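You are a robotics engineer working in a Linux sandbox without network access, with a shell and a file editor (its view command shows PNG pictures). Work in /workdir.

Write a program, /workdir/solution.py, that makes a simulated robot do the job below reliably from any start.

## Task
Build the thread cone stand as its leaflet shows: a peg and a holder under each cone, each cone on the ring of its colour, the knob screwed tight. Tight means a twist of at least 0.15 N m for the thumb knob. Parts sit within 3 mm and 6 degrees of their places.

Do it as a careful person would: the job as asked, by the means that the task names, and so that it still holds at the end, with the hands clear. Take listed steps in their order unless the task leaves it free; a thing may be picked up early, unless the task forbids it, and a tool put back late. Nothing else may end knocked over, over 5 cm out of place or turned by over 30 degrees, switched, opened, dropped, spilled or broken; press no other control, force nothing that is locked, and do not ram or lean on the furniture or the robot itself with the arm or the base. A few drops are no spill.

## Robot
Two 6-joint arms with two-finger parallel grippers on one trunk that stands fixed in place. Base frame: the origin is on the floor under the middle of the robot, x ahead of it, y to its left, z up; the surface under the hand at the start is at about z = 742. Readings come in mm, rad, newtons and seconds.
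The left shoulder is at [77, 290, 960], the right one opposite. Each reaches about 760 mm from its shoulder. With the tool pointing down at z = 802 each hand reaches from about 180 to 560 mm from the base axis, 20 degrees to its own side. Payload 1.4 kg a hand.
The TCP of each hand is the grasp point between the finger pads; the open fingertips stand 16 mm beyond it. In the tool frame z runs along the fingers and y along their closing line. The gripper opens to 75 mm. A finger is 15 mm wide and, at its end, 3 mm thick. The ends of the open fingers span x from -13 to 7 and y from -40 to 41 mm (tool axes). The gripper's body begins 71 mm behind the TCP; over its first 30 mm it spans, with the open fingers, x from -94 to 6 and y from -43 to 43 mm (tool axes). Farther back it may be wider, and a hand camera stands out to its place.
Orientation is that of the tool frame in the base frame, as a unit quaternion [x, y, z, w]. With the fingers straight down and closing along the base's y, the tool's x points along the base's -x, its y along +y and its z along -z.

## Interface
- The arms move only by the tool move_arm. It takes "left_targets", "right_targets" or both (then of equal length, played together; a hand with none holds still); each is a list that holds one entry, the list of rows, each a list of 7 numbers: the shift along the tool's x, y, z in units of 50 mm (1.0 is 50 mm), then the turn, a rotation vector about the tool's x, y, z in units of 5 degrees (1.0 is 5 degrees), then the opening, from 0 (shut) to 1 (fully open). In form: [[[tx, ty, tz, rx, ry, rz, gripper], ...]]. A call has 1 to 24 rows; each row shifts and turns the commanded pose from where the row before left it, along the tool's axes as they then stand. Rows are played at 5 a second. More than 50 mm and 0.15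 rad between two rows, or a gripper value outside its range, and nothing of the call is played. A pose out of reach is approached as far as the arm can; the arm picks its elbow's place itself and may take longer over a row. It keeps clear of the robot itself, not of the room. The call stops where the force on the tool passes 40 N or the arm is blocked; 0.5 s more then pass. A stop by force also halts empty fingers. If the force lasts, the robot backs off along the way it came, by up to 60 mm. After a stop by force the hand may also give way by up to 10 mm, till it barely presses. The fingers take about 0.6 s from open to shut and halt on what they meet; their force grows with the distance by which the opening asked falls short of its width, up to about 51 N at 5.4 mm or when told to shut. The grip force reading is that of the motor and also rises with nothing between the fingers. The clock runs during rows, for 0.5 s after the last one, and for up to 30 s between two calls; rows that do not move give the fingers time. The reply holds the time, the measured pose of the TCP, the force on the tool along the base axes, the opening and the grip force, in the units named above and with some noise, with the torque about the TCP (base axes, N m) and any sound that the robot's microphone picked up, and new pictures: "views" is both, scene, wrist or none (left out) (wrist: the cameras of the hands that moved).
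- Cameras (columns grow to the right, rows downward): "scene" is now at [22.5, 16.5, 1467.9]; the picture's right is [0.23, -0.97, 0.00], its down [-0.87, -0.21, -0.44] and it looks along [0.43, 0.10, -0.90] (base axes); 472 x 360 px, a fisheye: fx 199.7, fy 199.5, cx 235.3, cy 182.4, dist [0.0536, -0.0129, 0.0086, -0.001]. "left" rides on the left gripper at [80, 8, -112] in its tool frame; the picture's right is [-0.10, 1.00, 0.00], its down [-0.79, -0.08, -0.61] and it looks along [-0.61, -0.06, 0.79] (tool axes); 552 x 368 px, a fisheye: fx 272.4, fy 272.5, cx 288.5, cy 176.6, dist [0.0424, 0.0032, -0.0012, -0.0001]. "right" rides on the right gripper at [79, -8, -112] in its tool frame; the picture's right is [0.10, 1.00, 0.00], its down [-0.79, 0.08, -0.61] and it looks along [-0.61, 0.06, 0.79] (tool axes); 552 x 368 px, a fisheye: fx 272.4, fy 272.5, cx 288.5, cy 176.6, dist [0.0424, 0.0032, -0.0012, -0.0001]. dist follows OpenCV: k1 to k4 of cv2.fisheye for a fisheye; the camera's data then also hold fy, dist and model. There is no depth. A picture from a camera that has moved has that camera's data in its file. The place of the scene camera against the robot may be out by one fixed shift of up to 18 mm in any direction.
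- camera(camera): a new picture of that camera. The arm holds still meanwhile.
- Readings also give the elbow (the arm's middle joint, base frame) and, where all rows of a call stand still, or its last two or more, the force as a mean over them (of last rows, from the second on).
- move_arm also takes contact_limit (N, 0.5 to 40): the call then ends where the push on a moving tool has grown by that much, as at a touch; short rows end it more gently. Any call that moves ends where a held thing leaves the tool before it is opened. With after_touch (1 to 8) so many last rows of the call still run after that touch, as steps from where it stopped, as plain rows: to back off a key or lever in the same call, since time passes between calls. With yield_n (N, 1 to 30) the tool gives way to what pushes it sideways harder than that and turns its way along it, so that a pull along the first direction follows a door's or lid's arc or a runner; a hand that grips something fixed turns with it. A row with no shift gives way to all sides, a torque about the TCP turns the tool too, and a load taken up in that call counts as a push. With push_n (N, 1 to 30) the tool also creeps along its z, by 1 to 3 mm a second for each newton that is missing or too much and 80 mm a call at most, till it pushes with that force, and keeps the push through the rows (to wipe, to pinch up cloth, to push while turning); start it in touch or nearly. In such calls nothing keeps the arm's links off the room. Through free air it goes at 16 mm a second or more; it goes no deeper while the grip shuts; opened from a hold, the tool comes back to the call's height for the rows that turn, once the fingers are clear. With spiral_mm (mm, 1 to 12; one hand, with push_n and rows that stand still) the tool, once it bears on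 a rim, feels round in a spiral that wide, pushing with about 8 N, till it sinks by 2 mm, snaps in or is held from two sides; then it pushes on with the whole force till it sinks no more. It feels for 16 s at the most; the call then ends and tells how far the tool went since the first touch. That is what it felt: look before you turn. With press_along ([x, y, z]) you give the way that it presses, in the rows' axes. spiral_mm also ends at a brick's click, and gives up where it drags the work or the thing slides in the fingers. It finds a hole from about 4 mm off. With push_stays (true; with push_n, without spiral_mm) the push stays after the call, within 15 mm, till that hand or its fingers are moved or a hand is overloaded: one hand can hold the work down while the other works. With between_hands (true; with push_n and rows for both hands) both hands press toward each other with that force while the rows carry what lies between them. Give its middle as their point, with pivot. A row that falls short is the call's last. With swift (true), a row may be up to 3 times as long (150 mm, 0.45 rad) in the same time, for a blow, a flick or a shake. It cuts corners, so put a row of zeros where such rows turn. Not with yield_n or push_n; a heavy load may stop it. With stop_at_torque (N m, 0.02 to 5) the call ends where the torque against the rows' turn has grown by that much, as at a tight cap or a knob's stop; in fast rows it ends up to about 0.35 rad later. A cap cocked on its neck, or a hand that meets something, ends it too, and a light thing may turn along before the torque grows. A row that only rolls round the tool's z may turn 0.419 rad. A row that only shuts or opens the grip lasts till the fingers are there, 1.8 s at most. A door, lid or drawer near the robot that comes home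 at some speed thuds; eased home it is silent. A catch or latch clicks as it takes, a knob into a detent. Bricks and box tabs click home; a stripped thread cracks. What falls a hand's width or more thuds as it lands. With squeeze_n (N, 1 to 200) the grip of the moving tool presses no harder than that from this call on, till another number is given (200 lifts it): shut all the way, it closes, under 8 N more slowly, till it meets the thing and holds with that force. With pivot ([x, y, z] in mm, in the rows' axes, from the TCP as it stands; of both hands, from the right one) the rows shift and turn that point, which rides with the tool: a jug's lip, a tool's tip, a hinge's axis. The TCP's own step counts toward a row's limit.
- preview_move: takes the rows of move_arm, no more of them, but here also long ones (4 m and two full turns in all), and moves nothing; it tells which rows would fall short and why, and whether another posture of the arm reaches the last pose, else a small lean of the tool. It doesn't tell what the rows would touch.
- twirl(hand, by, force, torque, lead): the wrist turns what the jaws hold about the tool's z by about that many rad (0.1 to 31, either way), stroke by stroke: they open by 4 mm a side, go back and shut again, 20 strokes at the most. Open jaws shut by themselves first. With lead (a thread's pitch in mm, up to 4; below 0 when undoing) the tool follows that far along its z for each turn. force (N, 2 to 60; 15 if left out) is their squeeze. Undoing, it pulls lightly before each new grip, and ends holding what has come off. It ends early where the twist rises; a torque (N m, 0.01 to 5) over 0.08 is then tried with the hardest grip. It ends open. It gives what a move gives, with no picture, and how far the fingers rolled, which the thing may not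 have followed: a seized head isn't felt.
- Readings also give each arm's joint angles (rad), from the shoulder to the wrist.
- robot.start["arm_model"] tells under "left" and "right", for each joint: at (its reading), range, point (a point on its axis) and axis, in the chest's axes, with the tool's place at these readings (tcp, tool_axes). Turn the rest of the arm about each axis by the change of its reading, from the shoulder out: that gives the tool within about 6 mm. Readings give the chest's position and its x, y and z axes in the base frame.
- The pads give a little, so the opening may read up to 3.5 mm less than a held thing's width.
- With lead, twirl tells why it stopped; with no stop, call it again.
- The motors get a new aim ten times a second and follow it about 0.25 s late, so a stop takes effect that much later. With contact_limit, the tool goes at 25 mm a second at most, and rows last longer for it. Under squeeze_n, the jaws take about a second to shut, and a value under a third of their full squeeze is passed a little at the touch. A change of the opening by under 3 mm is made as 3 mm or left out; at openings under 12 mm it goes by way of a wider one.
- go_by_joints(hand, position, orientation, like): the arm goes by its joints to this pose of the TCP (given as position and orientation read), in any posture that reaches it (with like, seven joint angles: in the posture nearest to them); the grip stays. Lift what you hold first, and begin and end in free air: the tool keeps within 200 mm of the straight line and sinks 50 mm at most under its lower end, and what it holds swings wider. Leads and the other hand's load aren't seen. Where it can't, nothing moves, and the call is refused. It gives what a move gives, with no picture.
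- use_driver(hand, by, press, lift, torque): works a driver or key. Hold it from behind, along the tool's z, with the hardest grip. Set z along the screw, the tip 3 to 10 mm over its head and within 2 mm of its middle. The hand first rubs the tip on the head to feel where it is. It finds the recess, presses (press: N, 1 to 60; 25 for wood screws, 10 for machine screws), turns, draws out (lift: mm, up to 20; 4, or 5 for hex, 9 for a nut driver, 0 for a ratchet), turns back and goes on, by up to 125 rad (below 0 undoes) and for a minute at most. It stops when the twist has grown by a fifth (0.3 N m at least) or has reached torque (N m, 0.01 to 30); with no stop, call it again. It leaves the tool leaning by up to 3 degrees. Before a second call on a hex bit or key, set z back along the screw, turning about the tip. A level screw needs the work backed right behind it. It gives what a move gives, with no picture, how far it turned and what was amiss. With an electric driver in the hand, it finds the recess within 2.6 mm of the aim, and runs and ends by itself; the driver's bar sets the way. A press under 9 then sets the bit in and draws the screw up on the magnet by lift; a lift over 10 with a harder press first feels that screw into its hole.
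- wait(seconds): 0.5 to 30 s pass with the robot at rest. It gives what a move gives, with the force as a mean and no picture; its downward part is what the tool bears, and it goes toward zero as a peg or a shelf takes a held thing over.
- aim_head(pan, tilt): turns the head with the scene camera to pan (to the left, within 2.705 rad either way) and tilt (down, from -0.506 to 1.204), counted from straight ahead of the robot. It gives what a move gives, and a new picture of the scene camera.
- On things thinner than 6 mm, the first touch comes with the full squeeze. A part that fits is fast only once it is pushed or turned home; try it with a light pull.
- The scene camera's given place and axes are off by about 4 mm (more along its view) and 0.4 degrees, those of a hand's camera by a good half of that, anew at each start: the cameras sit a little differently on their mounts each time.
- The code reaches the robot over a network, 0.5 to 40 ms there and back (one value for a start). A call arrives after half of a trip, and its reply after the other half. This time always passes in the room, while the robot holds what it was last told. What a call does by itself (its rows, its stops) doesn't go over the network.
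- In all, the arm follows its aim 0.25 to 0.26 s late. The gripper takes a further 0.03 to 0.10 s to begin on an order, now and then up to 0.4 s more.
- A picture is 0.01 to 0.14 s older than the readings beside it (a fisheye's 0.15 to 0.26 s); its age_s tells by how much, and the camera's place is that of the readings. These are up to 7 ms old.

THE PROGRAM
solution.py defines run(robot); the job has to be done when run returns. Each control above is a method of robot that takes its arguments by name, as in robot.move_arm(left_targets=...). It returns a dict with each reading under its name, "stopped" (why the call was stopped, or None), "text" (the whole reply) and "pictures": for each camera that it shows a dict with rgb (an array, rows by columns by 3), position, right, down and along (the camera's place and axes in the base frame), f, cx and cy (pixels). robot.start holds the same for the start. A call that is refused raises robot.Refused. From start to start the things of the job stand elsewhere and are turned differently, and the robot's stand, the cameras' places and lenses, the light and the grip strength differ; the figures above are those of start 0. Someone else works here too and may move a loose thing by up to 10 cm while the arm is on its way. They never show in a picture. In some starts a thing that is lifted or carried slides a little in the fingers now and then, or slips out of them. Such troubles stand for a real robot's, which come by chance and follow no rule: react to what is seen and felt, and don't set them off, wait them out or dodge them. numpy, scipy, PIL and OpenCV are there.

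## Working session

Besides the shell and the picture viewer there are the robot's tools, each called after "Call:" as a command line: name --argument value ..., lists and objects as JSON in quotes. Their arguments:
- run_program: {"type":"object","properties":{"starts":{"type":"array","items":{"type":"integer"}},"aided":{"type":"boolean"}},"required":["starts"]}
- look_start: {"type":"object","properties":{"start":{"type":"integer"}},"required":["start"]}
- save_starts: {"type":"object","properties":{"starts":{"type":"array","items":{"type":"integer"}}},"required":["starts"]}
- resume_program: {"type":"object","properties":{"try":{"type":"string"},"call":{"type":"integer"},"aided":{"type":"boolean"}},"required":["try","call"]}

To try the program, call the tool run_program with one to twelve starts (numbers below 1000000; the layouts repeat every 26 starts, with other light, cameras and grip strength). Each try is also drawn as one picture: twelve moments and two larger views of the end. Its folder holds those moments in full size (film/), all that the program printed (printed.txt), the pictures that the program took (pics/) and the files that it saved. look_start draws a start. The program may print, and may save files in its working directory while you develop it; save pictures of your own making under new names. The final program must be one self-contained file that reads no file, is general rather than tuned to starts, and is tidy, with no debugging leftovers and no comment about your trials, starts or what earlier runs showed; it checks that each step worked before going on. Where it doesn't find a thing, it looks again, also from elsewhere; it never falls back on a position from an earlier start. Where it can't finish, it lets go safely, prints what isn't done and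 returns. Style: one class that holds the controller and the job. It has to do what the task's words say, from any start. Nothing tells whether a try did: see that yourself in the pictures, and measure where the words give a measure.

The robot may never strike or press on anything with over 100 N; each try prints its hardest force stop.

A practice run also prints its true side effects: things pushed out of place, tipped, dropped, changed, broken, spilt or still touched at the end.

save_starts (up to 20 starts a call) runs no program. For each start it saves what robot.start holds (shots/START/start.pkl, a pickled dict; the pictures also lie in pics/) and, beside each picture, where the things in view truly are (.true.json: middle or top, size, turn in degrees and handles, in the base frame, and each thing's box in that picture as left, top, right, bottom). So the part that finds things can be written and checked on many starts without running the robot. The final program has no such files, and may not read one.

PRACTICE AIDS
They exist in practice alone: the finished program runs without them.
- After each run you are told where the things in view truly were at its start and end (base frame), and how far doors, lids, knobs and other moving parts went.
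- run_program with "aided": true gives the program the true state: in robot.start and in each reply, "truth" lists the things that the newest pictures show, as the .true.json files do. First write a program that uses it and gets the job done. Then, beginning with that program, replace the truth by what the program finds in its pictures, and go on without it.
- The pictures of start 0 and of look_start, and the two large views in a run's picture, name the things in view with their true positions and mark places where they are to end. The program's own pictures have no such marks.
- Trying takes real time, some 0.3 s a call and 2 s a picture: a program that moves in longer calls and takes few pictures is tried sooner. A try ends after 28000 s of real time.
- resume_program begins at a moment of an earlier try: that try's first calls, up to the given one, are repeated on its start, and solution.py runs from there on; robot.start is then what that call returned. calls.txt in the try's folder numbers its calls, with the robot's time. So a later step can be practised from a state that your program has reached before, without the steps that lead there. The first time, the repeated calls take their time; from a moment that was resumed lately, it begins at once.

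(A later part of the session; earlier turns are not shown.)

```bash
cd /workdir; cat src/d_motion.py src/e_see.py
```

```text
# ---------------------------------------------------------------------------------------------------- the job

class ConeStandJob:
    """Drives the robot through the leaflet's steps. A step that goes wrong raises RuntimeError and is tried anew."""

    def __init__(self, robot):
        self.robot = robot
        self.reading = robot.start
        self.random = np.random.default_rng(0)
        self.arms = [self.new_arm("left", -1), self.new_arm("right", 1)]
        self.trunk = new_thing("trunk", np.eye(4))
        self.base, self.leaflet, self.rack = new_thing("base"), new_thing("leaflet"), new_thing("rack")
        self.things = [self.trunk, self.base, self.leaflet, self.rack]
        self.things += [new_thing("cone", colour=colour) for colour in RINGS]
        self.things += [new_thing(kind) for kind in ["mast"] + ["peg"] * 4 + ["cross"] + ["holder"] * 4 + ["knob"]]
        self.table = 742.0
        self.table_tones = {}
        self.foreseen = []
        self.held = self.errand = None

    # ------------------------------------------------------------------------------------------------ moving

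    def new_arm(self, name, side):
        """An arm as its readings have it (given), and as it is found to be (root, offsets, drift, camera mount)."""
        root = shift([60, -300 * side, 960])
        arm = Record(name=name, side=side, given=Record(side=side, root=root), root=root, offsets=np.zeros(6),
                     drift=np.zeros(3), lag=np.zeros(6), gap=FULL_GAP, astray=False)
        arm.aim = self.read_tool(arm)
        arm.mount = arm.given.mount = inverse(arm.aim) @ camera_pose(self.reading["pictures"][name])
        return arm

    def other(self, arm):
        return self.arms[arm is self.arms[0]]

    def read_tool(self, arm):
        axes = Rotation.from_quat(self.reading[arm.name + "_orientation"]).as_rotvec()
        return shift(self.reading[arm.name + "_position"]) @ turn(axes)

    def joints(self, arm, given=None):
        """The true joint angles now, or those that go with a pose in the terms of the readings."""
        q = joints_for(arm.given, self.read_tool(arm) if given is None else given)
        return q + misread(arm, q) + sag(arm, q)

    def gap(self, arm):
        return self.reading[arm.name + "_finger_gap"]

    def holds(self, arm):
        return self.held is not None and self.held.arm is arm

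    def is_parked(self, arm):
        return np.abs(self.joints(arm) - PARKED).max() < 0.15

    def aimed(self, arm):
        return self.joints(arm, arm.aim)

    def tool(self, arm):
        return tool_at(arm, self.joints(arm))

    def play(self, arm, aims=(), gap=None, hold=1, **options):
        """Send the joints' aims through these angles, a row for each. Returns why the robot stopped, if it did."""
        if gap is not None:
            arm.gap = gap
        steps = []
        for q in aims:
            unbent = read = q - sag(arm, q)
            for _ in range(5):
                read = unbent - misread(arm, read)
            target, pieces = tool_at(arm.given, read), 2
            while pieces > 1:
                rest = inverse(arm.aim) @ target
                move, spin = origin(rest), rotation_vector(rest)
                pieces = np.ceil(max(np.linalg.norm(move) / 49, np.linalg.norm(spin) / 0.148, 0.5))
                steps.append(np.round(np.r_[move / 50, np.degrees(spin) / 5] / pieces, 3))
                arm.aim = arm.aim @ shift(steps[-1][:3] * 50) @ turn(np.radians(steps[-1][3:] * 5))
        rows = [[*step.tolist(), arm.gap / FULL_GAP] for step in steps + [np.zeros(6)] * hold]
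        for first in range(0, len(rows), 24):
            self.reading = self.robot.move_arm(**{arm.name + "_targets": [rows[first:first + 24]]}, **options)
            arm.astray |= "out of reach" in self.reading["text"]
            if self.reading["stopped"]:
                arm.aim, arm.lag = self.read_tool(arm), np.zeros(6)
                return self.reading["stopped"]
        return None

    def move(self, arm, aims=(), gap=None, hold=1, **options):
        stopped = self.play(arm, aims, gap, hold, **options)
        if stopped:
            raise RuntimeError(f"the {arm.name} arm was stopped: {stopped}")

    def follow(self, arm, path, gap=None, speed=1.0):
        """Go through free air along a path of joint angles, easing in and out."""
        for _ in range(2):
            corners = np.vstack([self.aimed(arm), path])
            dense = np.vstack([np.linspace(a, b, 30) for a, b in zip(corners, corners[1:])])
            steps = inverse(tool_at(arm, dense[:-1])) @ tool_at(arm, dense[1:])
            rows = np.r_[0, np.cumsum(np.max([np.linalg.norm(origin(steps), axis=1) / 45,
                                              np.linalg.norm(rotation_vector(steps), axis=1) / 0.135,
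                                              np.abs(np.diff(dense, axis=0)).max(1) / 0.16], axis=0) / speed + 1e-9)]
            count = int(rows[-1] + 2.8)
            pace = np.minimum(np.minimum(np.arange(count) + 1, count - np.arange(count)) / 2.5, 1)
            marks = np.cumsum(pace) / pace.sum() * rows[-1]
            self.move(arm, np.stack([np.interp(marks, rows, column) for column in dense.T], 1), gap, hold=2)
            if not arm.astray:
                arm.lag = self.aimed(arm) - self.joints(arm)
                return
            arm.aim, arm.astray, path = self.read_tool(arm), False, corners[-1:]
        raise RuntimeError(f"the {arm.name} arm could not get where it was sent")

    def go(self, arm, goal, gap=None):
        """Take an arm to these joint angles, round all that is known and high over what may have been moved."""
        loaded = self.holds(arm)
        width = KINDS[self.held.part.kind].width if loaded else gap or arm.gap

        def room(q):
            return self.clearance(arm, q, width, loaded, other_joints=self.joints(self.other(arm)))

        def over(q):
            tool = tool_at(arm, q)
            bottom = lowest(self.held.part, tool @ self.held.pose) if loaded else carry(tool, 16 * Z)[2]
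            lifts = np.arange(self.table + 140 - bottom, 10, -20)
            raised = joints_for(arm, shift(np.outer(np.r_[lifts, 0], Z)) @ tool)
            rooms = room(raised)
            return raised[:-1][rooms[:-1] > min(rooms[-1], TRAVEL_ROOM) - 3][:1]

        off = misread(arm, self.joints(arm))
        start = np.clip(self.joints(arm), JOINT_LOW + np.maximum(off, 0) + 0.02, JOINT_HIGH + np.minimum(off, 0) - 0.02)
        stations = [start, *over(start), *over(goal), goal]
        self.follow(arm, np.vstack([self.route(arm, a, b, room) for a, b in zip(stations, stations[1:])]), gap)

    def park(self, but=None):
        for arm in self.arms:
            if arm is not but and not self.is_parked(arm):
                self.go(arm, PARKED)

    def travel(self, arm, goal, gap=None):
        """As go, with the other arm out of the way."""
        self.park(but=arm)
        self.go(arm, goal, gap)

    def line(self, arm, target, gap=None, speed=0.5):
        """Move the tool straight to a pose, allowing for how far the joints trail their aims."""
        start = self.tool(arm)
        shares = np.linspace(0, 1, 6)[1:]
        poses = (shift(origin(start) + shares[:, None] * origin(target - start))
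                 @ turn(rotation_vector(target @ inverse(start)), shares) @ turn(rotation_vector(start)))
        self.follow(arm, joints_for(arm, poses) + arm.lag, gap, speed)

    def settle(self, arm, target, tolerance=1.5):
        """Nudge the tool till the readings put it at the pose. Returns False if something holds it up."""
        for _ in range(3):
            if np.abs(origin(target - self.tool(arm))).max() < tolerance:
                return True
            aim = self.aimed(arm) + 0.9 * (joints_for(arm, target) - self.joints(arm))
            if origin(target - tool_at(arm, aim))[2] < MOST_LAG:
                self.move(arm, [aim])
                arm.lag = self.aimed(arm) - self.joints(arm)
        return origin(self.tool(arm) - target)[2] < 5

    def held_pose(self):
        arm = self.held.arm
        return tool_at(arm, self.joints(arm) - FLEX * (self.aimed(arm) - self.joints(arm) - arm.lag)) @ self.held.pose

    def bear(self, steps, hold=1, **options):
        """Lead the held part through steps (pose, force at its foot[, torque]), as far as what it touches lets it."""
        arm, aims = self.held.arm, []
        for pose, *load in steps:
            q = joints_for(arm, pose @ inverse(self.held.pose))
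            aims.append(q + arm.lag + (1 + FLEX) * joint_give(arm, q, origin(pose), *load))
        return self.play(arm, aims, hold=hold, **options)

    # ------------------------------------------------------------------------------------------------ planning

    def clearance(self, arm, q, gap, loaded=False, ignore=(), other_joints=PARKED):
        """The least room round the arm at each set of joint angles, up to ROOMY; below zero where it can't go."""
        q = np.asarray(q)
        in_hand = hand_balls(gap)
        if loaded:
            balls = np.array(KINDS[self.held.part.kind].balls, float)
            in_hand = np.vstack([in_hand, np.c_[carry(self.held.pose, balls[:, :3]), balls[:, 3]]])
        result = np.minimum(joint_room(arm, q) * 300, ROOMY)
        possible = result > 0
        if not possible.any():
            return result
        middles, radii = arm_balls(arm, q[possible], in_hand)
        middles[:, :FINGERTIP_BALLS, 2] += 14
        radii = np.broadcast_to(radii, middles.shape[:2])
        room = middles[..., 2] - radii - self.table
        for thing in self.known() + self.foreseen:
            if any(thing is other for other in ignore) or self.held and thing is self.held.part:
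                continue
            for piece in thing.pieces:
                frame = thing.pose @ piece.frame
                reach = np.abs(frame[:3, :3]) @ piece.half + ROOMY + 55
                near = middles[..., 2] < frame[2, 3] + reach[2]
                for axis in (0, 1):
                    near &= np.abs(middles[..., axis] - frame[axis, 3]) < reach[axis]
                if thing.kind == "trunk":
                    near[:, -1] = False
                if near.any():
                    room[near] = np.minimum(room[near], distance(piece, carry(inverse(frame), middles[near])) - radii[near])
        count = len(in_hand)
        own = distance(SHOULDER, middles[:, :count] - origin(arm.root) - origin(SHOULDER.frame)) - radii[:, :count]
        room[:, :count] = np.minimum(room[:, :count], own)
        for ball, radius in zip(*arm_balls(self.other(arm), other_joints, np.array([(-20, 0, -40, 85), (10, 0, -125, 100)]))):
            room = np.minimum(room, np.linalg.norm(middles - ball, axis=-1) - radius - radii)
        result[possible] = np.minimum(result[possible], room.min(1))
        return result

    def route(self, arm, start, goal, room):
        """A clear path of joint angles from start to goal: the shortest through a cloud of random stations."""
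        ends = np.array([start, goal])
        end_room = room(ends)

        def is_clear(a, b, wanted):
            q = np.linspace(a, b, int(np.abs(b - a).max() / 0.03) + 2)
            slack = end_room - 3 + 60 * np.maximum(np.abs(q[:, None] - ends).max(-1) - 0.05, 0)
            return np.all(room(q) >= np.minimum(slack.min(1), wanted))

        if is_clear(start, goal, TRAVEL_ROOM):
            return ends[1:]
        for wanted, spread in ((TRAVEL_ROOM, 0.15), (TRAVEL_ROOM, 0.3), (12, 0.3), (8, 0.5)):
            shares = np.clip(self.random.uniform(-0.4, 1.4, (300, 1)), 0, 1)
            scatter = self.random.normal([0, -0.8, 0, 0, 0, 0], 1, (300, 6)) * self.random.uniform(0.3, 1.5, (300, 1))
            cloud = start + shares * (goal - start) + spread * scatter
            raised = joints_for(arm, shift(np.outer([30, 60, 100, 150, 200], Z))[:, None] @ tool_at(arm, ends))
            cloud = np.vstack([raised.reshape(-1, 6), cloud])
            nodes = np.vstack([ends, cloud[room(cloud) >= wanted][:90]])
            lengths = np.linalg.norm((nodes[:, None] - nodes) * [1.5, 1.5, 1, 1, 1, 0.7], axis=-1) + 0.05
            lengths[0, 1] = lengths[1, 0] = np.inf
            checked = set()
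            for _ in range(250):
                cost, before = dijkstra(lengths, indices=1, return_predecessors=True)
                if np.isinf(cost[0]):
                    break
                path = [0]
                while path[-1] != 1:
                    path.append(before[path[-1]])
                for a, b in zip(path, path[1:]):
                    if (a, b) not in checked and not is_clear(nodes[a], nodes[b], wanted):
                        lengths[a, b] = lengths[b, a] = np.inf
                        break
                    checked.add((a, b))
                else:
                    return nodes[path[1:]]
        raise RuntimeError(f"the {arm.name} arm has no clear way")

    def rate(self, arm, part, poses):
        """How good each row of tool poses is for handling the part: the room round the arm, less for a big twist.

        It is below zero where the room is too tight to plan on, and endlessly so where there is none.
        """
        q = joints_for(arm, poses)
        room = self.clearance(arm, q, open_gap(part.kind), ignore=[part]).min(-1)
        score = np.minimum(room, 20) + 0.1 * room - 1.5 * np.abs(q[..., 0, 5]) - 2 * np.abs(q[..., 0, 4] - np.pi / 2)
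        return np.select([room >= LEAST_ROOM, room > 0], [score + 10, score - 50], -np.inf)

    def rate_picks(self, arm, part, pose, tilts=TILTS):
        """Scores and tool poses for gripping a part at a pose, by tilt and way round; less where it is hidden."""
        tools = pose @ grip_poses(part.kind, tilts)
        too_deep = lowest(part, pose) - origin(tools @ shift(18.5 * Z))[..., 2:]
        tools = tools @ shift(-np.clip(too_deep, 0, 12) * Z)
        lifts = shift(np.outer(np.linspace(0, hover_height(part.kind), 4), Z))
        scores = self.rate(arm, part, lifts @ tools[:, :, None])
        sights = np.linspace(origin(lifts[-1] @ tools[scores > 0] @ arm.mount), carry(pose, KINDS[part.kind].grip[0] * Z), 12)
        scores[scores > 0] *= np.where(room_at(sights[:-1], self.known(part)).min(0) > 0, 1, 0.4)
        return scores, tools

    def rate_leans(self, arm, part, goal, tools, ways):
        """Scores for leaning a part in these ways over its goal, at which the tool would have these poses."""
        spec = KINDS[part.kind]
        leaned = about(origin(goal), turn(np.cross(Z, ways), spec.lean)) @ tools[..., None, :, :]
        return self.rate(arm, part, shift(np.outer([spec.entry, spec.clear + 12], Z)) @ leaned[..., None, :, :])

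    def rate_fits(self, arm, part, goal, grips, leaning=True):
        """Scores and lean directions for fitting a part at its goal, for tool poses given in the part's frame."""
        spec, tools = KINDS[part.kind], goal @ grips
        lifts = shift(np.outer(np.linspace(0, max(spec.clear + 20, hover_height(part.kind)), 5), Z))
< truncated lines 279-354 >
... return [views[k] for k in np.argsort(worth)[:-4:-1]]

    def find_near(self, views, thing, spread=4, spin=3):
        """Find a thing close to where it is taken to be."""
        return locate(self.best_views(views, thing), thing, self.known(thing), shift(middle(thing)),
                      [spread, spread, 0, 0, 0, spin])

    def guesses(self, views, thing, fallen):
        """A few poses that a missing thing may have, where the views show its tint."""
        tint, spin = tints_of(thing)[0], 180 if fallen else 90 if thing is self.rack else 45
        alike = [other for other in self.known() if other.pieces[0].tint in (tint, None)]
        seeds = [(likeness(view.tone[::2, ::2], TINTS[tint]) > 0.6) & np.isinf(depth_map(view, alike)) for view in views]
        hidden = [depth_map(view, self.known()) for view in views]
        for floor in (0, BASE_TOP) if fallen else (0,):
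            for rest in resting_poses(thing, fallen):
                guess = new_thing(thing.kind, shift((self.table + floor) * Z) @ rest)
                levels = [on_level(view, middle(guess)[2]) * [1, 1, 0] for view in views]
                blobs = [cells & on_table(level - 400 * X * (thing is self.leaflet)) for cells, level in zip(seeds, levels)]
                spots = np.vstack([level[cells] for cells, level in zip(blobs, levels)])
                odds = np.concatenate([blob_shares(cells) for cells in blobs])
                odds *= (room_at(spots + (self.table + 20) * Z, self.known()) < 0) == bool(floor)
                if odds.any():
                    spots = self.random.choice(spots, 1000, p=odds / odds.sum())
                    yield from likely_poses(views, hidden, thing, guess.pose, spots, np.radians(spin), self.random)

    def search(self, views, thing, fallen):
        """Look all over the views for a missing thing: standing as it was laid out, or fallen in any way."""
        if thing.kind in ("peg", "mast") and not fallen and self.rack.pose is not None:
            poses, spreads = [self.rack.pose @ shift([x, 0, RACK_FLOOR]) for x in RACK_SLOTS], (3, 0)
        else:
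            poses, spreads = self.guesses(views, thing, fallen), (leeway(thing), 12)
        best = Record(score=FOUND, pose=None)
        for guess in (new_thing(thing.kind, pose, thing.colour) for pose in poses):
            if best.score < SURE and room_at(middle(guess), self.known()) > 3:
                found = self.find_near(views, guess, *spreads)
                guess.pose = found.pose
                stands_free = room_at(middle(guess), self.known()) > np.ptp(corners(thing), axis=0).min() / 2 - 2
                if found.score > best.score and found.shown > 0.5 and (stands_free or thing.kind not in KINDS):
                    best = found
        thing.pose = best.pose
        if thing is self.base and best.pose is not None:
            self.set_base(turned_to_rings(self.best_views(views, thing)[0], best.pose))
        self.note('SEARCH', name(thing), fallen, *([] if best.pose is None else [middle(thing), best.pose[2, 2], best.score, best.shown]))  #dbg

    def take_stock(self, views, things):
        """Bring what is known of these things up to date with the views."""
        for thing in things:
            if thing.pose is not None:
                found = self.find_near(views, thing)
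                if found.shown > 0.4:
                    if found.score <= FOUND: self.note('LOST', name(thing), origin(thing.pose), found.score, found.shown)  #dbg
                    thing.pose = found.pose if found.score > FOUND else None
        self.set_base(self.base.pose)
        for fallen in (False, True):
            for thing in things:
                if thing.pose is None and (thing.kind in KINDS or not fallen):
                    self.search(views, thing, fallen)

    def sight_base(self, view, spread):
        """The camera's pose in the base's frame, where the base may seem so far off, and the share of its rings seen."""
        frame = shift(middle(self.base))
        pose = nudged(self.base, frame, seek([view], [depth_map(view, self.known(self.base))], self.base, frame,
                                             spread * np.array([1, 1, 0.5, 0.1, 0.1, 0.15])))
        cameras = inverse(np.array([pose, self.base.pose]))[:, None] @ view.pose
        cameras = (cameras @ turn(np.radians(grid(*[np.linspace(-2, 2, 5)] * 3)))).reshape(-1, 4, 4)
        return fit_rings(view, cameras[ring_scores(view, cameras).argmax()], inverse(self.base.pose) @ view.pose,
                         spread * np.array([1, 1, 0.25, 0.05, 0.05, 0.25]) * (1 if spread < 5 else 10))

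    def calibration_stations(self, arm, count=7):
        """Joint angles from which a hand's camera sees the base's rings well, as unlike each other as can be."""
        *place, yaw, tilt, roll = self.random.uniform([-230, -330, 130, -2.2, -0.3, -0.6], [130, 330, 300, 2.2, 0.7, 0.6],
                                                      (8000, 6)).T
        tools = shift(origin(self.base.pose) + np.transpose(place)) @ turn(Z, yaw) @ turn(Y, np.pi - tilt) @ turn(X, roll)
        view = new_view(self.robot.start["pictures"][arm.name], arm.mount)
        rings = carry(self.base.pose, ring_marks(6)[0])
        pixels = project(view, rings, tools @ arm.mount)
        hand = depth_map(view, [Record(kind="hand", pose=np.eye(4), pieces=hand_pieces(FULL_GAP))])
        shown = (np.isinf(at_cells(hand, pixels + [0, 15])) & in_picture(view, pixels, 20)).mean(1)
        away = origin(tools @ arm.mount) - rings.mean(0)
        q = joints_for(arm, tools)
        worth = shown ** 3 * np.minimum(unit(away)[:, 2], 0.8) / np.maximum(np.linalg.norm(away, axis=1), 280) * (q[:, 2] > 0.9)
        for way in (0 * Z, X, -X, Y, -Y):
            tried = worth > 0.3 * worth.max()
            worth[tried] *= self.clearance(arm, joints_for(arm, shift(30 * way) @ tools[tried]), FULL_GAP) >= TRAVEL_ROOM
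            worth[~tried] = 0
        chosen = [np.argmax(worth / (1 + np.abs(q[:, 5])))]
        while len(chosen) < count:
            unlike = np.linalg.norm(np.clip(q[:, None] - q[chosen], -1, 1), axis=-1).min(1)
            chosen.append(np.argmax(unlike * worth ** 1.5))
        self.note('stations', (worth > 0).sum(), worth[chosen] * 3500)  #dbg
        return q[sorted((k for k in chosen if worth[k] > 0), key=lambda k: -np.inf if k == chosen[0] else q[k, 5])]

    def calibrate(self, arm):
        """Find what an arm's readings and its camera's mount are off by, from views of the base's rings."""
        angles, cameras, misfit = [], [], np.inf
        for station in self.calibration_stations(arm):
            if self.clearance(arm, [station], FULL_GAP)[0] > LEAST_ROOM:
                self.travel(arm, station)
                camera, share = self.sight_base(self.look(arm), 8 if cameras else 25)
                self.note('cal', arm.name, share)  #dbg
                if share > 0.4:
                    angles.append(joints_for(arm.given, self.read_tool(arm)))
                    cameras.append(self.base.pose @ camera)
                    model, misfit = fit_arm(arm, np.array(angles), np.array(cameras), middle(self.base))
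                    vars(arm).update(vars(model))
        self.note('calibrated', len(cameras), misfit, np.degrees(arm.offsets), origin(arm.root - arm.given.root))  #dbg
        return len(cameras) >= 5 and misfit < 2.5

    def find_large_things(self):
        """Find base, leaflet and rack from the head, or failing that from the hands."""
        large = [self.base, self.leaflet, self.rack]
        for pan in (0.0, 0.4, -0.4):
            if pan == 0 or any(thing.pose is None for thing in large):
                self.take_stock([self.look_from_head(pan)], large)
        for arm in self.arms:
            for view in self.look_round(arm) if any(thing.pose is None for thing in large) else []:
                self.take_stock([view], [thing for thing in large if thing.pose is None])
        if self.base.pose is None or self.rack.pose is None:
            raise RuntimeError("the base or the rack of pegs is nowhere to be seen")

    def get_bearings(self):
        """With the arms out of the head's sight, find the large things; then fit each arm's model against the base."""
        for arm in self.arms:
            self.follow(arm, [self.joints(arm) - [0, 0.35, 0, 0, 0, 0], PARKED])
        for _ in range(3):
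            self.find_large_things()
            self.foreseen = [new_thing("clutter", shift(self.table * Z))]
            self.foreseen += [new_thing("mast", self.rack.pose @ shift([x, 0, RACK_FLOOR])) for x in RACK_SLOTS[::4]]
            if all(self.calibrate(arm) for arm in self.arms):
                self.trunk.pose = shift(sum(origin(arm.root - arm.given.root) for arm in self.arms) / 2)
                self.foreseen = []
                return
            self.park()
        raise RuntimeError("the hands' cameras don't agree with the arms' readings")

    def survey(self):
        """Look over the whole table with both hands, and find where all loose things now are."""
        arms = [self.held.arm] if self.held else sorted(self.arms, key=self.is_parked)
        views = [view for arm in arms for view in self.look_round(arm)]
        self.take_stock(views, [self.base, self.rack] + self.loose())
        if self.base.pose is None:
            raise RuntimeError("the base is nowhere to be seen")
        for part in self.loose():
            for seat in self.seats_for(part):
                if part.pose is None and part.tries:
                    self.see_seated(views, part, seat, 2.5, FOUND)

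    def find_base_again(self, view, point):
        """Set the base's pose from a hand's picture, so that it is right against this hand at a point on the base.

        Returns how far off it may still be: more where too little of its rings is in sight.
        """
        self.set_base(shift((self.table - self.base.pose[2, 3]) * Z) @ self.base.pose)
        points, outward, _ = ring_marks()
        rings = carry(self.base.pose, [points - 6.5 * outward, points + 6.5 * outward])
        pixels, hidden = project(view, rings), depth_map(view, self.known(self.base))
        in_sight = at_cells(hidden, pixels) > np.linalg.norm(rings - origin(view.pose), axis=-1)
        due = (in_sight & in_picture(view, pixels, 10)).all(0).mean()
        for spread in (4, 15):
            camera, share = self.sight_base(view, spread)
            if share > max(0.1, 0.3 * due):
                seen = view.pose @ inverse(camera)
                pose = shift(carry(seen, point)) @ turn(Z, heading(seen)) @ shift(-point)
                self.note('base', share, due, origin(pose - self.base.pose), np.degrees(rotation_vector(seen @ inverse(self.base.pose))))  #dbg
                self.set_base(pose)
                return 0.5
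            self.note('NO BASE', share, due)  #dbg
            if due < 0.35 or spread > 4 and self.find_near([view], self.base).score > FOUND:
                return 2.5
        raise RuntimeError("the base is no longer where it was")

    def inspect(self, arm, part):
        """From just above a loose part, see that it is still there, and exactly where."""
        found = locate([self.look(arm)], part, self.known(part), shift(middle(part)), [4.5, 4.5, 2.5, 0, 0, 2])
        self.note('inspect', origin(found.pose - part.pose), found.score, found.shown, 'err', self.error(part, found.pose))  #dbg
        if found.score > GONE:
            part.pose = found.pose
        elif found.shown > 0.25:
            part.pose = None
            raise RuntimeError(f"the {name(part)} is no longer where it was")

    def see_seated(self, views, part, seat, spread, least=GONE):
        """Whether a part shows at a seat, home or as proud as it was felt to be. If it does, note how it stands."""
        home, best = self.base.pose @ seat, Record(score=least, pose=None)
        for height in {0, 8 * round(part.proud / 8)}:
            guess = new_thing(part.kind, home @ shift(height * Z), part.colour)
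            guess.marks = [values[carry(seat, part.marks[0])[:, 2] > BASE_TOP - 1] for values in part.marks]
            found = locate(views, guess, self.known(part), guess.pose, [spread, spread, 4, 1.5, 1.5, 2])
            self.note('VERIFY', name(part), part.proud, origin(found.pose - home), found.score, found.shown, 'true', self.true_seat(guess, seat))  #dbg
            if found.score > best.score and origin(found.pose - home)[2] > -6:
                best = found
        if best.pose is not None:
            part.pose, part.seat, part.proud = best.pose, seat, max(origin(best.pose - home)[2], 0)
        return best.pose is not None

    def check_seat(self, views, part):
        return self.see_seated(views, part, part.seat, self.find_base_again(views[-1], origin(part.seat)))

    def grips(self):
        """Whether the fingers stand as wide as the part that they should hold."""
        return abs(self.gap(self.held.arm) + 1 - KINDS[self.held.part.kind].width) < 5

    def check_hold(self, view, suspect=False):
        """See that the part is in the fingers, and how it sits there. Returns whether it has slid a good way.

        Where that is suspected, less evidence of it will do.
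        """
        part, tool = self.held.part, self.tool(self.held.arm)
        if not self.grips():
            raise RuntimeError(f"the {name(part)} is not in the fingers")
        pads = tool @ shift(KINDS[part.kind].grip[1] * Z) @ turn(Y, np.arctan2(self.held.pose[0, 2], self.held.pose[2, 2]))
        others = self.known(part)
        hidden, sunk = [depth_map(view, others)], shift(np.outer(np.arange(4, hover_height(part.kind) - 24, 1.5), -Z)) @ part.pose
        sunk = new_thing(part.kind, sunk[match([view], hidden, part, sunk, 2.5).evidence.argmax()], part.colour)
        ways = [locate([view], part, others, pads, [0.8, 0.5, 0.5, 0.2, 0.2, 0.3]),
                locate([view], sunk, others, pads, [1, 0.5, 1.5, 0.2, 1, 0.3]),
                locate([view], part, others, pads, [2, 0.4, 2.5, 0.3, 16 if suspect else 8, 0.5])]
        evidence = match([view], hidden, part, np.array([way.pose for way in ways]), 1.5).evidence
        found = ways[np.argmax(evidence - ([0, 0.04, 0.05] if suspect else [0, 0.11, 0.2]))]
        self.evidence = evidence  #dbg
        if found is not ways[0]: self.note('SLID', evidence * 100)  #dbg
        self.note('hold', origin(inverse(pads) @ found.pose @ inverse(part.pose) @ pads), np.degrees(rotation_vector(inverse(pads) @ found.pose @ inverse(part.pose) @ pads)), found.score, found.shown, 'err', self.error(part, part.pose), '->', self.error(part, found.pose), 'gap', self.gap(self.held.arm))  #dbg
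        before = part.pose
        if found.score > GONE and found.shown > 0.4:
            part.pose, self.held.pose = found.pose, inverse(tool) @ found.pose
        return np.linalg.norm(origin(part.pose - before)) > 7 or np.linalg.norm((part.pose - before)[:3, 2]) > 0.1
```

```bash
cd /workdir; sed -n 272,305p src/d_motion.py; sed -n 1,52p src/e_see.py
```

```text
        leaned = about(origin(goal), turn(np.cross(Z, ways), spec.lean)) @ tools[..., None, :, :]
        return self.rate(arm, part, shift(np.outer([spec.entry, spec.clear + 12], Z)) @ leaned[..., None, :, :])

    def rate_fits(self, arm, part, goal, grips, leaning=True):
        """Scores and lean directions for fitting a part at its goal, for tool poses given in the part's frame."""
        spec, tools = KINDS[part.kind], goal @ grips
        lifts = shift(np.outer(np.linspace(0, max(spec.clear + 20, hover_height(part.kind)), 5), Z))
        score = self.rate(arm, part, lifts @ tools[..., None, :, :])
        q = joints_for(arm, tools)
        push = np.where(tools[..., 2, 2] < -np.cos(STEEP), spec.push, min(spec.push, 10))
        score[joint_room(arm, q + push[..., None] * [0, 0, 0.004, 0.005, 0, 0]) < 0] -= 60
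        across = unit(tools[..., :3, 1] * [1, 1, 0])
        ways = np.stack([np.cross(across, Z), np.cross(Z, across)], -2)
        if spec.lean and leaning:
            leans = self.rate_leans(arm, part, goal, tools, ways)
            score = np.minimum(score, leans.max(-1) + 2)
            return score, np.take_along_axis(ways, leans.argmax(-1)[..., None, None], -2)[..., 0, :]
        return score, ways[..., 0, :]

    def plan(self, parts, goals):
        """For every part and goal, the best way to pick the one and fit it at the other with one hand."""
        kind, plans = parts[0].kind, {}
        handy = -0.06 * np.abs(np.degrees(TILTS) - 15) - 0.1 * np.maximum(np.degrees(TILTS) - 35, 0)
        for arm in self.arms:
            fits = [self.rate_fits(arm, parts[0], goal, grip_poses(kind, TILTS))[0].max(1) for goal in goals]
            for i, part in enumerate(parts):
                picks, tools = self.rate_picks(arm, part, part.pose)
                for j, fit in enumerate(fits):
                    score = np.minimum(picks.max(1), fit) + 0.2 * (picks.max(1) + fit) + handy
                    k = score.argmax()
                    if np.isfinite(score[k]) and ((i, j) not in plans or score[k] > plans[i, j].score):
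                        grip = inverse(part.pose) @ tools[k, picks[k].argmax()]
                        plans[i, j] = Record(score=score[k], arm=arm, part=part, grip=grip, tilt=TILTS[k])
        return plans

    # ------------------------------------------------------------------------------------------------ looking

    def known(self, but=None):
        return [thing for thing in self.things if thing.pose is not None and thing is not but]

    def loose(self):
        """The parts that are neither fitted nor held."""
        return [thing for thing in self.things
                if thing.kind in KINDS and thing.seat is None and not (self.held and thing is self.held.part)]

    def set_base(self, pose):
        self.base.pose = pose
        for thing in self.things:
            if thing.seat is not None:
                thing.pose = None if pose is None else pose @ thing.seat @ shift(thing.proud * Z)

    def balance(self, camera, view):
        """Set a view's tones against those of the table's top, as this camera has seen it so far."""
        bare = on_table(on_level(view, self.table), -150) & np.isinf(depth_map(view, self.known()))
        self.table_tones.setdefault(camera, []).append(view.tone[::2, ::2][bare][::20])
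        view.tone = view.tone - np.median(np.vstack(self.table_tones[camera]), 0)
        return view

    def look(self, arm):
        """A picture from a hand's camera. The sides of a held rod show against the fingers, so these count as open."""
        picture = self.robot.camera(camera=arm.name)["pictures"][arm.name]
        if self.held:
            self.held.part.pose = self.held_pose()
        hand = Record(kind="hand", pose=self.tool(arm), pieces=hand_pieces(self.gap(arm) + 7 * (self.gap(arm) < 20)))
        return self.balance(arm.name, new_view(picture, hand.pose @ arm.mount, [hand]))

    def look_from_head(self, pan):
        picture = self.robot.aim_head(pan=pan, tilt=1.0)["pictures"]["scene"]
        return self.balance("scene", new_view(picture, camera_pose(picture)))

    def look_round(self, arm):
        """Pictures from high over a hand's half of the table, each time from slightly other places."""
        views, stations = [], LOOKOUTS + self.random.uniform(-0.1, 0.1, LOOKOUTS.shape) * [1, 0, 0, 0, 1, 1]
        for station in stations[self.clearance(arm, stations, FULL_GAP, self.holds(arm)) > LEAST_ROOM]:
            self.travel(arm, station, None if self.holds(arm) else FULL_GAP)
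            views.append(self.look(arm))
        return views

    def best_views(self, views, thing):
        """The few views that show most of a thing."""
        shares = [match([view], [depth_map(view, self.known(thing))], thing, thing.pose[None]).shown[0] for view in views]
        worth = [share ** 2 / np.linalg.norm(middle(thing) - origin(view.pose)) for share, view in zip(shares, views)]
        return [views[k] for k in np.argsort(worth)[:-4:-1]]

    def find_near(self, views, thing, spread=4, spin=3):
        """Find a thing close to where it is taken to be."""
```

```bash
cd /workdir; cat src/f_job.py
```

```text
    # ------------------------------------------------------------------------------------------------ handling

    def hover_over(self, arm, part, grip):
        self.travel(arm, joints_for(arm, shift(hover_height(part.kind) * Z) @ part.pose @ grip), open_gap(part.kind))

    def take_hold(self, arm, part, grip, squeeze):
        """Come down on a part till the tool has the pose grip in the part's frame, and shut the fingers."""
        self.line(arm, shift(8 * Z) @ part.pose @ grip)
        self.line(arm, part.pose @ grip, speed=0.2)
        if not self.settle(arm, part.pose @ grip):
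            raise RuntimeError(f"the fingers were held up on their way to the {name(part)}")
        self.move(arm, gap=0, hold=3, squeeze_n=squeeze)
        off = origin(inverse(self.tool(arm)) @ part.pose @ grip)
        self.held = Record(arm=arm, part=part, source=part.pose, pose=shift(off * [1, 0, 1]) @ inverse(grip))
        self.note('gripped', off, self.gap(arm), self.reading[arm.name + '_grip_force'])  #dbg
        if not self.grips():
            raise RuntimeError(f"the fingers missed the {name(part)}")

    def pick(self, arm, part, grip):
        """Take a part and lift it clear."""
        self.hover_over(arm, part, grip)
        self.inspect(arm, part)
        self.take_hold(arm, part, grip, KINDS[part.kind].squeeze)
        self.line(arm, shift(35 * Z) @ self.tool(arm), speed=0.3)
        self.check_hold(self.look(arm))

    def open_fingers(self, arm, gap):
        """Take the load off the arm, so that it doesn't spring, and open its fingers."""
        self.move(arm, [self.joints(arm)], hold=0)
        self.move(arm, [self.joints(arm)], gap, hold=3)
        arm.lag = np.zeros(6)

    def let_go(self):
        """Leave the held part where it is and rise clear of it. Returns views of it from below and from above."""
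        arm, part = self.held.arm, self.held.part
        part.pose, self.held = self.held_pose(), None
        self.open_fingers(arm, open_gap(part.kind))
        close = self.look(arm)
        self.line(arm, shift(hover_height(part.kind) * Z) @ self.tool(arm))
        return [close, self.look(arm)]

    def aim_at(self, seat, view):
        """From a view above a seat: where the held part has to go, by the base and by what stands there already."""
        kind = self.held.part.kind
        mouth = origin(seat) + KINDS[kind].entry * Z
        spread = self.find_base_again(view, mouth)
        goal, mouth = self.base.pose @ seat, carry(self.base.pose, mouth)
        for thing in self.things:
            if thing.kind == KINDS[kind].onto and thing.seat is not None and np.allclose(origin(thing.seat - seat)[:2], 0):
                foot = self.base.pose @ shift(origin(seat) * [1, 1, 0] + MAST_FOOT * Z)
                found = locate([view], thing, self.known(thing), foot, [0.6 * spread, 0.6 * spread, spread, 1, 1, 1])
                off = carry(found.pose @ inverse(thing.pose), mouth) - mouth
                self.note('onto', off, found.score, found.shown, 'err', self.error(thing, thing.pose, 1), '->', self.error(thing, found.pose, 1))  #dbg
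                if found.score > GONE:
                    goal = shift(off * [1, 1, 0]) @ goal
        return goal

    def bring(self, seat):
        """Carry the held part to just above its seat. Returns the seat as it is turned to suit, and the way to lean."""
        arm, part = self.held.arm, self.held.part
        spec = KINDS[part.kind]
        seats = seat @ turn(Z, np.arange(spec.sides) * 2 * np.pi / spec.sides)
        score, ways = self.rate_fits(arm, part, self.base.pose @ seat, inverse(seat) @ seats @ inverse(self.held.pose))
        best = stroke(score > 0)[0] if part.kind == "knob" and score.max() > 0 else score.argmax()
        self.note('bring', name(part), score[best], ways[best])  #dbg
        if np.isinf(score[best]):
            raise RuntimeError(f"the {name(part)} can't be fitted as it is held")
        self.travel(arm, joints_for(arm, shift((spec.clear + 22) * Z) @ self.base.pose @ seats[best] @ inverse(self.held.pose)))
        return seats[best], ways[best]

    def height_over(self, goal):
        return origin(self.held_pose() - goal)[2]

    def hook_in(self, goal, way):
        """Lean the part so that its rim catches in the opening, draw it to the middle and stand it up.

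        Returns the goal, with its height set by the touch; None if the part was held up on its way down.
        """
        spec, arm, across = KINDS[self.held.part.kind], self.held.arm, np.cross(Z, way)
        mouth, draw = shift(spec.entry * Z) @ goal, np.sign(spec.drag) * way

        def at(height, along, lean):
            return shift(height * Z + along * draw) @ about(origin(mouth), turn(across, lean * spec.lean)) @ mouth

        back, tool = -abs(spec.drag), inverse(self.held.pose)
        for height, speed, tolerance in sorted({(spec.clear - spec.entry + 12, 0.4, 2.5), (spec.clear - spec.entry + 5, 0.2, 1.2),
                                                (5, 0.2, 1.2)}, reverse=True):
            self.line(arm, at(height, back, 1) @ tool, speed=speed)
            on_screw = self.height_over(mouth) > 8.5 > height and spec.clear > spec.entry
            if on_screw or not self.settle(arm, at(height, back, 1) @ tool, tolerance):
                return None
            if speed < 0.3: self.trace('hover', mouth, draw)  #dbg
        if self.bear([(at(z, back, 1), -push * Z) for z, push in ((3, 0), (1, 0), (0, 0.8), (0, 1.6), (0, 2.5))]):
            return None
        self.trace('touch', mouth, draw)  #dbg
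        touch = np.clip(self.height_over(mouth), -3, 8)
        mouth, along = shift(touch * Z) @ mouth, back / 3
        for force in DRAGS[:5 + spec.wobble // 2]:
            off = origin(self.held_pose() - mouth)
            if off[2] < -min(spec.sink + 1, 3) or off @ draw > 8 + 1.6 * spec.wobble or self.reading["stopped"]:
                break
            aside = -np.clip(off @ across / 4, -0.5, 0.5)
            self.bear([(at(-1, along, 1), force * draw + (aside + side) * across - 2 * Z) for side in (0, 0.7, -0.7, 0)])
            self.trace(f'drag {force}', mouth, draw)  #dbg
            along = np.clip(origin(self.held_pose() - mouth) @ draw, 0, spec.wobble)
        self.bear([(at(-1 - min(spec.sink + 1, 3) * share, max(along, 0), 1 - share), (1 - share) * draw - 3 * Z)
                   for share in np.arange(1, 7) / 6])
        self.trace('upright', mouth, draw)  #dbg
        return shift(touch * Z) @ goal

    def lower_onto(self, goal):
        """Lower the part straight over its peg. Returns the goal; None if the part was held up on its way down."""
        spec, arm, tool = KINDS[self.held.part.kind], self.held.arm, goal @ inverse(self.held.pose)
        self.settle(arm, shift((spec.clear + 22) * Z) @ tool)
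        self.line(arm, shift((spec.entry + 10) * Z) @ tool)
        if not self.settle(arm, shift((spec.entry + 7) * Z) @ tool):
            return None
        self.line(arm, shift(12 * Z) @ tool, speed=0.3)
        return goal

    def press(self, goal, push):
        """Press the part down with a force, rocking it a little so that it can't jam."""
        here = shift(max(self.height_over(goal), -5) * Z) @ goal
        rocks = turn(Z, np.arange(7) * 1.2)[:, :3, 0] * np.array([0.5, 1, 1, 1, 1, 0.5, 0])[:, None]
        stopped = self.bear([(here, force * (0.1 * rock - Z)) for rock, force in zip(rocks, np.linspace(push - 3, push, 7))])
        self.trace(f'push {push:.0f}', goal, X)  #dbg
        return stopped

    def is_started(self, goal):
        """Whether the part has gone in: it sinks well under a light push, or else it withstands a light pull."""
        spec = KINDS[self.held.part.kind]
        for push in (6, 9) if spec.push > 9 else (4,):
            if self.height_over(goal) > spec.entry - 8:
                self.press(goal, push)
        *aside, height = origin(self.held_pose() - goal)
        if np.hypot(*aside) > 12 + spec.wobble:
            return False
        if spec.entry - spec.sink < height < spec.entry - 1.5 and spec.push > 10:
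            self.bear([(shift(height * Z) @ goal, pull * Z) for pull in (-6, -3, 0, 1.5, 2.5)])
            self.trace('pull', goal, X)  #dbg
            return self.height_over(goal) < height + 2
        return height <= spec.entry - spec.sink

    def push_home(self, goal):
        """Press the part into its place with a force that grows till it is there. Returns whether it got there."""
        firm = KINDS[self.held.part.kind].push
        least, most = firm - 10 * (self.held.part.tries == 1), firm + 5 if self.held.pose[2, 2] < -np.cos(STEEP) else 10
        for push in range(10, most + 1, 5):
            before = self.height_over(goal)
            if self.press(goal, push) or push >= least and before < 3 and before - self.height_over(goal) < 2:
                break
        here = shift(origin(self.held_pose() - goal)) @ goal
        self.bear([(here, -force * Z) for force in np.linspace(push, 1, push // 4 + 1)[1:]])
        self.trace('eased', goal, X)  #dbg
        return before < 3 or before - 2 < origin(here - goal)[2] < 6 or origin(here - goal)[2] < 0.5

    def slide_down(self, goal):
        """Lower the part along its peg."""
        start = origin(self.held_pose() - goal)
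        self.bear([(shift([*start[:2], z]) @ goal, -Z) for z in np.linspace(start[2], 2, int(abs(start[2]) / 8) + 2)[1:]])
        self.trace('slid', goal, X)  #dbg

    def engage(self, seat):
        """Get the held part started in or on what takes it at its seat. Returns its goal."""
        arm, part = self.held.arm, self.held.part
        spec, misses, slid = KINDS[part.kind], 0, True
        for attempt in range(len(NEAR_MISSES)):
            if slid:
                seat, way = self.bring(seat)
            view = self.look(arm)
            slid = self.check_hold(view, suspect=attempt > 0)
            if slid:
                misses = 0
                continue
            goal, (along, aside) = self.aim_at(seat, view), NEAR_MISSES[misses]
            if spec.lean:
                reverse = misses % 2 and self.rate_leans(arm, part, goal, goal @ inverse(self.held.pose), [-way])[0] > 0
                lean = -way if reverse else way
                tried = shift(along * np.sign(spec.drag) * lean + aside * np.cross(Z, way)) @ goal
                felt = self.hook_in(tried, lean)
            else:
                tried = shift(1.5 * along * way + 2.5 * aside * np.cross(Z, way)) @ goal
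                felt = self.lower_onto(tried)
            if felt is not None and self.is_started(shift(origin(felt - tried)) @ goal):
                part.seat, part.proud = seat, self.height_over(felt)
                return shift(origin(felt - tried)) @ goal
            self.note('MISSED')  #dbg
            arm.lag, misses = np.zeros(6), misses + 1
            self.line(arm, shift((spec.clear + 22) * Z) @ goal @ inverse(self.held.pose))
        raise RuntimeError(f"the {name(part)} did not go in")

    def leave(self, goal, felt_home):
        """Let go of a part at its seat. It is home if it looks so, and felt so unless it slides home by itself."""
        part = self.held.part
        part.proud = 0.0 if felt_home else max(self.height_over(goal), 0)
        part.home = self.check_seat(self.let_go(), part) and (felt_home or KINDS[part.kind].push == 10) and part.proud < 4

    def fit(self, seat):
        """Start the held part in its seat on the base, and send it home if this grip allows."""
        part = self.held.part
        part.tries = 1
        goal = self.engage(seat)
        if part.kind == "knob":
            self.turn_down(goal, 0, self.stroke_end(goal))
        elif KINDS[part.kind].entry > 20:
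            self.slide_down(goal)
        self.leave(goal, part.kind != "knob" and self.push_home(goal))

    def finish(self, part):
        """Take a better grip on a part that is started, and push or screw it home."""
        options = []
        for arm in self.arms:
            for tilt, grips in zip(TILTS, grip_poses(part.kind, TILTS)):
                scores = self.rate_fits(arm, part, self.base.pose @ part.seat, grips, leaning=False)[0]
                first, count = stroke(scores > 0) if part.kind == "knob" else (scores.argmax(), 0)
                options.append((scores[first] + 5 * count - 10 * abs(tilt - 0.2) - 30 * (tilt > STEEP), arm, grips[first]))
        score, arm, grip = max(options, key=lambda option: option[0])
        self.note('===== FINISH', name(part), arm.name, np.degrees(np.arctan2(-grip[2, 0], -grip[2, 2])), score)  #dbg
        if np.isinf(score):
            raise RuntimeError(f"the {name(part)} is out of reach at its seat")
        self.hover_over(arm, part, grip)
        if not self.check_seat([self.look(arm)], part):
            part.pose = part.seat = None
            raise RuntimeError(f"the {name(part)} is not at its seat")
        goal = self.base.pose @ part.seat
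        part.pose = shift(carry(part.pose, origin(grip)) - carry(goal, origin(grip))) @ goal
        if part.kind == "knob":
            goal = shift(origin(part.pose - goal) * [1, 1, 0]) @ goal
            self.take_hold(arm, part, grip, LIGHT_GRIP)
            self.leave(goal, self.screw(goal, grip))
        else:
            self.take_hold(arm, part, grip, KINDS[part.kind].squeeze)
            self.leave(goal, self.push_home(goal))

    def twist(self):
        return self.reading[self.held.arm.name + "_torque"][2]

    def stroke_end(self, goal):
        """How far the hand can turn the knob clockwise from its goal."""
        angles = np.arange(0, -5, -0.13)
        scores = self.rate_fits(self.held.arm, self.held.part, goal, turn(Z, angles) @ inverse(self.held.pose))[0]
        return angles[np.argmin(np.r_[scores[1:] > 0, False])]

    def turn_down(self, goal, start, end, **options):
        here, steps = shift(self.height_over(goal) * Z) @ goal, int(max(start - end, 0) / 0.13) + 2
        self.bear([(here @ turn(Z, angle), -3 * Z) for angle in np.linspace(start, end, steps)[1:]], **options)
        self.trace('turned', goal @ turn(Z, end), X)  #dbg

    def screw(self, goal, grip):
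        """Turn the knob down stroke by stroke with a light grip, then tighten it with a hard one, if it can be."""
        arm, end, stiff = self.held.arm, self.stroke_end(goal), False
        for _ in range(int(50 / max(-end, 0.8)) + 4):
            angle = 0.0
            while angle > end and not (stiff and self.twist() >= TIGHT):
                step = end if not stiff else -0.035 if self.twist() > STIFF else -0.1
                self.turn_down(goal, angle, angle + step)
                angle += step
            if stiff and self.twist() >= TIGHT:
                self.turn_down(goal, angle, heading(inverse(goal) @ self.held_pose()) + MAST_PLAY, squeeze_n=LIGHT_GRIP / 3)
                return True
            stiff = self.twist() > STIFF
            self.open_fingers(arm, 46)
            self.follow(arm, joints_for(arm, shift(3 * Z) @ goal @ turn(Z, np.linspace(end, 0, 12)[1:]) @ grip))
            self.settle(arm, shift(3 * Z) @ goal @ grip, 1)
            self.knob_truth(arm)  #dbg
            self.move(arm, gap=0, hold=3, squeeze_n=KINDS["knob"].squeeze if stiff else LIGHT_GRIP)
            if not self.grips():
                break
        return False

    def set_down(self, spot, rest):
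        """Lower the held part to a pose on the table, from which it comes to rest at another, and let go."""
        arm, part, tool = self.held.arm, self.held.part, inverse(self.held.pose)
        self.travel(arm, joints_for(arm, shift(40 * Z) @ spot @ tool))
        self.line(arm, shift(6 * Z) @ spot @ tool)
        self.settle(arm, shift(5 * Z) @ spot @ tool, 3)
        self.bear([(shift(z * Z) @ spot, -push * Z) for z, push in ((2, 0), (0, 0), (0, 1.5), (0, 3), (0, 5))])
        self.trace('set down', spot, X)  #dbg
        self.let_go()
        part.pose = shift(origin(part.pose - spot) * [1, 1, 0]) @ rest

    def free_spots(self, part, rest, goal):
        """Poses for a part that rests in this way on free places of the table, the handiest on its way first."""
        spots = grid(np.arange(250, 600, 35), np.arange(-420, 421, 35), [self.table])
        poses = shift(spots) @ turn(Z, self.random.uniform(0, 2 * np.pi, len(spots))) @ rest
        balls = np.array(KINDS[part.kind].balls)
        room = (room_at(carry(poses, balls[:, :3]), self.known(part)) - balls[:, 3]).min(1)
        detour = (np.linalg.norm(spots - origin(part.pose), axis=1) + np.linalg.norm(spots - origin(goal), axis=1)
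                  + np.abs(spots[:, 0] - 380) - 3 * np.minimum(room, 90))
        return [poses[k] for k in np.argsort(detour) if room[k] > 25]

    def plan_relay(self, part, rest, picks):
        """The best way to bring a part to rest in this way where it can be gripped to be fitted, or to be stood up."""
        spec, goals = KINDS[part.kind], [self.base.pose @ seat for seat in self.seats_for(part)]
        fits = [np.max([self.rate_fits(arm, part, goal, grip_poses(part.kind, TILTS))[0].max(1) for goal in goals], 0)
                if rest[2, 2] > 0.5 or 0 not in spec.rests else ROOMY for arm in self.arms]
        leans = ANY_TILTS - np.sign(ANY_TILTS) * np.arccos(rest[2, 2])
        tips = np.clip(leans, -0.26, 0.26) * (spec.height < spec.width and abs(rest[2, 2] - part.pose[2, 2]) > 0.5)
        best = None
        for count, spot in enumerate(self.free_spots(part, rest, goals[0])):
            if best and count > 15:
                break
            onward = max(np.minimum(self.rate_picks(arm, part, spot)[0].max(1), fit).max() for arm, fit in zip(self.arms, fits))
            for arm, (pick_scores, pick_tools) in zip(self.arms, picks) if onward > 0 else []:
                set_scores, set_tools = self.rate_picks(arm, part, spot, ANY_TILTS - tips)
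                scores = np.minimum(pick_scores.max(1), set_scores.max(1)) - np.abs(leans - 0.2) + onward
                k = scores.argmax()
                if np.isfinite(scores[k]) and (best is None or scores[k] > best.score):
                    grip = inverse(part.pose) @ pick_tools[k, pick_scores[k].argmax()]
                    pose = set_tools[k, set_scores[k].argmax()] @ inverse(grip)
                    best = Record(score=scores[k], arm=arm, grip=grip, rest=spot, pose=shift((self.table - lowest(part, pose)) * Z) @ pose)
        return best

    def relay(self, part):
        """Pick a part that can't be fitted from where or how it rests, to set it down better. Returns whether it can."""
        picks = [self.rate_picks(arm, part, part.pose, ANY_TILTS) for arm in self.arms]
        rests = [rest for rest in resting_poses(part, fallen=part.pose[2, 2] < 0.5) if rest[2, 2] > -0.5]
        if part.relays == MOST_RELAYS or part.pose[2, 2] > 0.5 and 0 not in KINDS[part.kind].rests:
            return False
        self.foreseen = self.still_to_come(part.kind)
        plan = next(filter(None, (self.plan_relay(part, rest, picks) for rest in rests)), None)
        self.foreseen = []
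        if plan:
            self.note('RELAY', name(part), plan.arm.name, origin(part.pose), origin(plan.pose), plan.score, np.degrees(np.arccos(plan.rest[2, 2].clip(-1, 1))))  #dbg
            part.relays += 1
            self.errand = lambda: self.set_down(plan.pose, plan.rest)
            self.pick(plan.arm, part, plan.grip)
        return plan is not None

    # ------------------------------------------------------------------------------------------------ the steps

    def open_seats(self, kind):
        """The seats of a kind of part that are still empty, by the colour of their ring."""
        places = RINGS if kind in ("peg", "holder", "cone") else {None: (0, 0)}
        seats = {colour: shift([*at, KINDS[kind].foot]) for colour, at in places.items()}
        taken = [thing.seat for thing in self.things if thing.kind == kind and thing.seat is not None]
        return {colour: seat for colour, seat in seats.items() if not any(np.allclose(origin(seat - other), 0) for other in taken)}

    def seats_for(self, part):
        return [seat for colour, seat in self.open_seats(part.kind).items() if part.colour in (None, colour)]

    def still_to_come(self, kind):
        """The parts that will stand on the base by the time that this kind has its turn."""
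        return [new_thing(earlier, self.base.pose @ seat) for earlier in list(KINDS)[:list(KINDS).index(kind)]
                for seat in self.open_seats(earlier).values()]

    def hemmed_in(self, kind):
        """Loose parts for later steps that can be reached now, but no more once the stand has grown."""
        for part in self.loose():
            if part.kind not in ("peg", "mast", kind) and part.pose is not None and np.linalg.norm(origin(part.pose - self.base.pose)) < 250:
                self.foreseen = self.still_to_come(part.kind)
                then = max(self.rate_picks(arm, part, part.pose)[0].max() for arm in self.arms)
                self.foreseen = []
                if then < 0 <= max(self.rate_picks(arm, part, part.pose)[0].max() for arm in self.arms):
                    yield part

    def fetch(self, kind):
        """Pick one more part of a kind: of those that suit each other, the pair whose seat is farthest away."""
        seats = self.open_seats(kind)
        parts = [thing for thing in self.loose() if thing.kind == kind and thing.pose is not None]
        if not parts:
            raise RuntimeError(f"no {kind} is to be seen")
        goals = [self.base.pose @ seat for seat in seats.values()]
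        plans = self.plan(parts, goals)
        scores = np.array([[-1000 if part.colour not in (None, colour) else plans[i, j].score if (i, j) in plans else -100
                            for j, colour in enumerate(seats)] for i, part in enumerate(parts)])
        i, j = max(zip(*linear_sum_assignment(-scores)), key=lambda pair: min(scores[pair], 25) + 0.05 * goals[pair[1]][0, 3])
        if scores[i, j] < 0 and self.relay(parts[i]):
            return
        if (i, j) not in plans:
            raise RuntimeError(f"the {name(parts[i])} can't be brought to its place")
        plan = plans[i, j]
        self.note('=====', name(plan.part), plan.arm.name, np.degrees(plan.tilt), plan.score, origin(plan.part.pose), list(seats)[j])  #dbg
        self.errand = lambda: self.fit(list(seats.values())[j])
        self.pick(plan.arm, plan.part, plan.grip)

    def undone(self):
        """The parts that are not yet home, in the leaflet's order."""
        return [thing for kind in KINDS for thing in self.things if thing.kind == kind and not thing.home]

    def next_step(self):
        started = [part for part in self.undone() if part.seat is not None]
        if self.held:
            self.errand()
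        elif started and started[0].tries < 4:
            started[0].tries += 1
            self.finish(started[0])
        elif started:
            print(f"The {name(started[0])} goes no farther, and may not be home.")
            started[0].home = True
        elif not any(self.relay(part) for part in self.hemmed_in(self.undone()[0].kind)):
            self.fetch(self.undone()[0].kind)

    def free_hand(self, keep=()):
        """Let go of a part that is lost or started at its seat; put any other back, unless it is of a kind to keep."""
        if self.held:
            self.play(self.held.arm, hold=4)
        if self.held and not self.grips():
            arm, part = self.held.arm, self.held.part
            part.pose = part.seat = self.held = None
            self.open_fingers(arm, open_gap(part.kind))
            above = shift(hover_height(part.kind) * Z) @ self.tool(arm)
            if self.clearance(arm, [joints_for(arm, above)], arm.gap)[0] > LEAST_ROOM:
                self.line(arm, above)
        elif self.held and self.held.part.seat is not None:
            self.let_go()
        elif self.held and self.held.part.kind not in keep:
            self.set_down(self.held.source, self.held.source)

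    def build(self):
        """Go through the steps. After a mishap, see anew where everything is and go on from there."""
        self.get_bearings()
        for _ in range(MOST_MISHAPS):
            try:
                self.free_hand(keep=("peg", "mast"))
                self.survey()
                self.report()  #dbg
                while self.undone():
                    self.next_step()
                return
            except (RuntimeError, self.robot.Refused) as trouble:
                self.note('TROUBLE', trouble)  #dbg
                print(f"Looking again, because {trouble}.")

    def run(self):
        for stage in (self.build, self.free_hand, self.park):
            try:
                stage()
            except (RuntimeError, self.robot.Refused) as trouble:
                print(f"Stopped, because {trouble}.")
        print("Not in place: " + ", ".join(map(name, self.undone())) if self.undone() else "The stand is built.")
```

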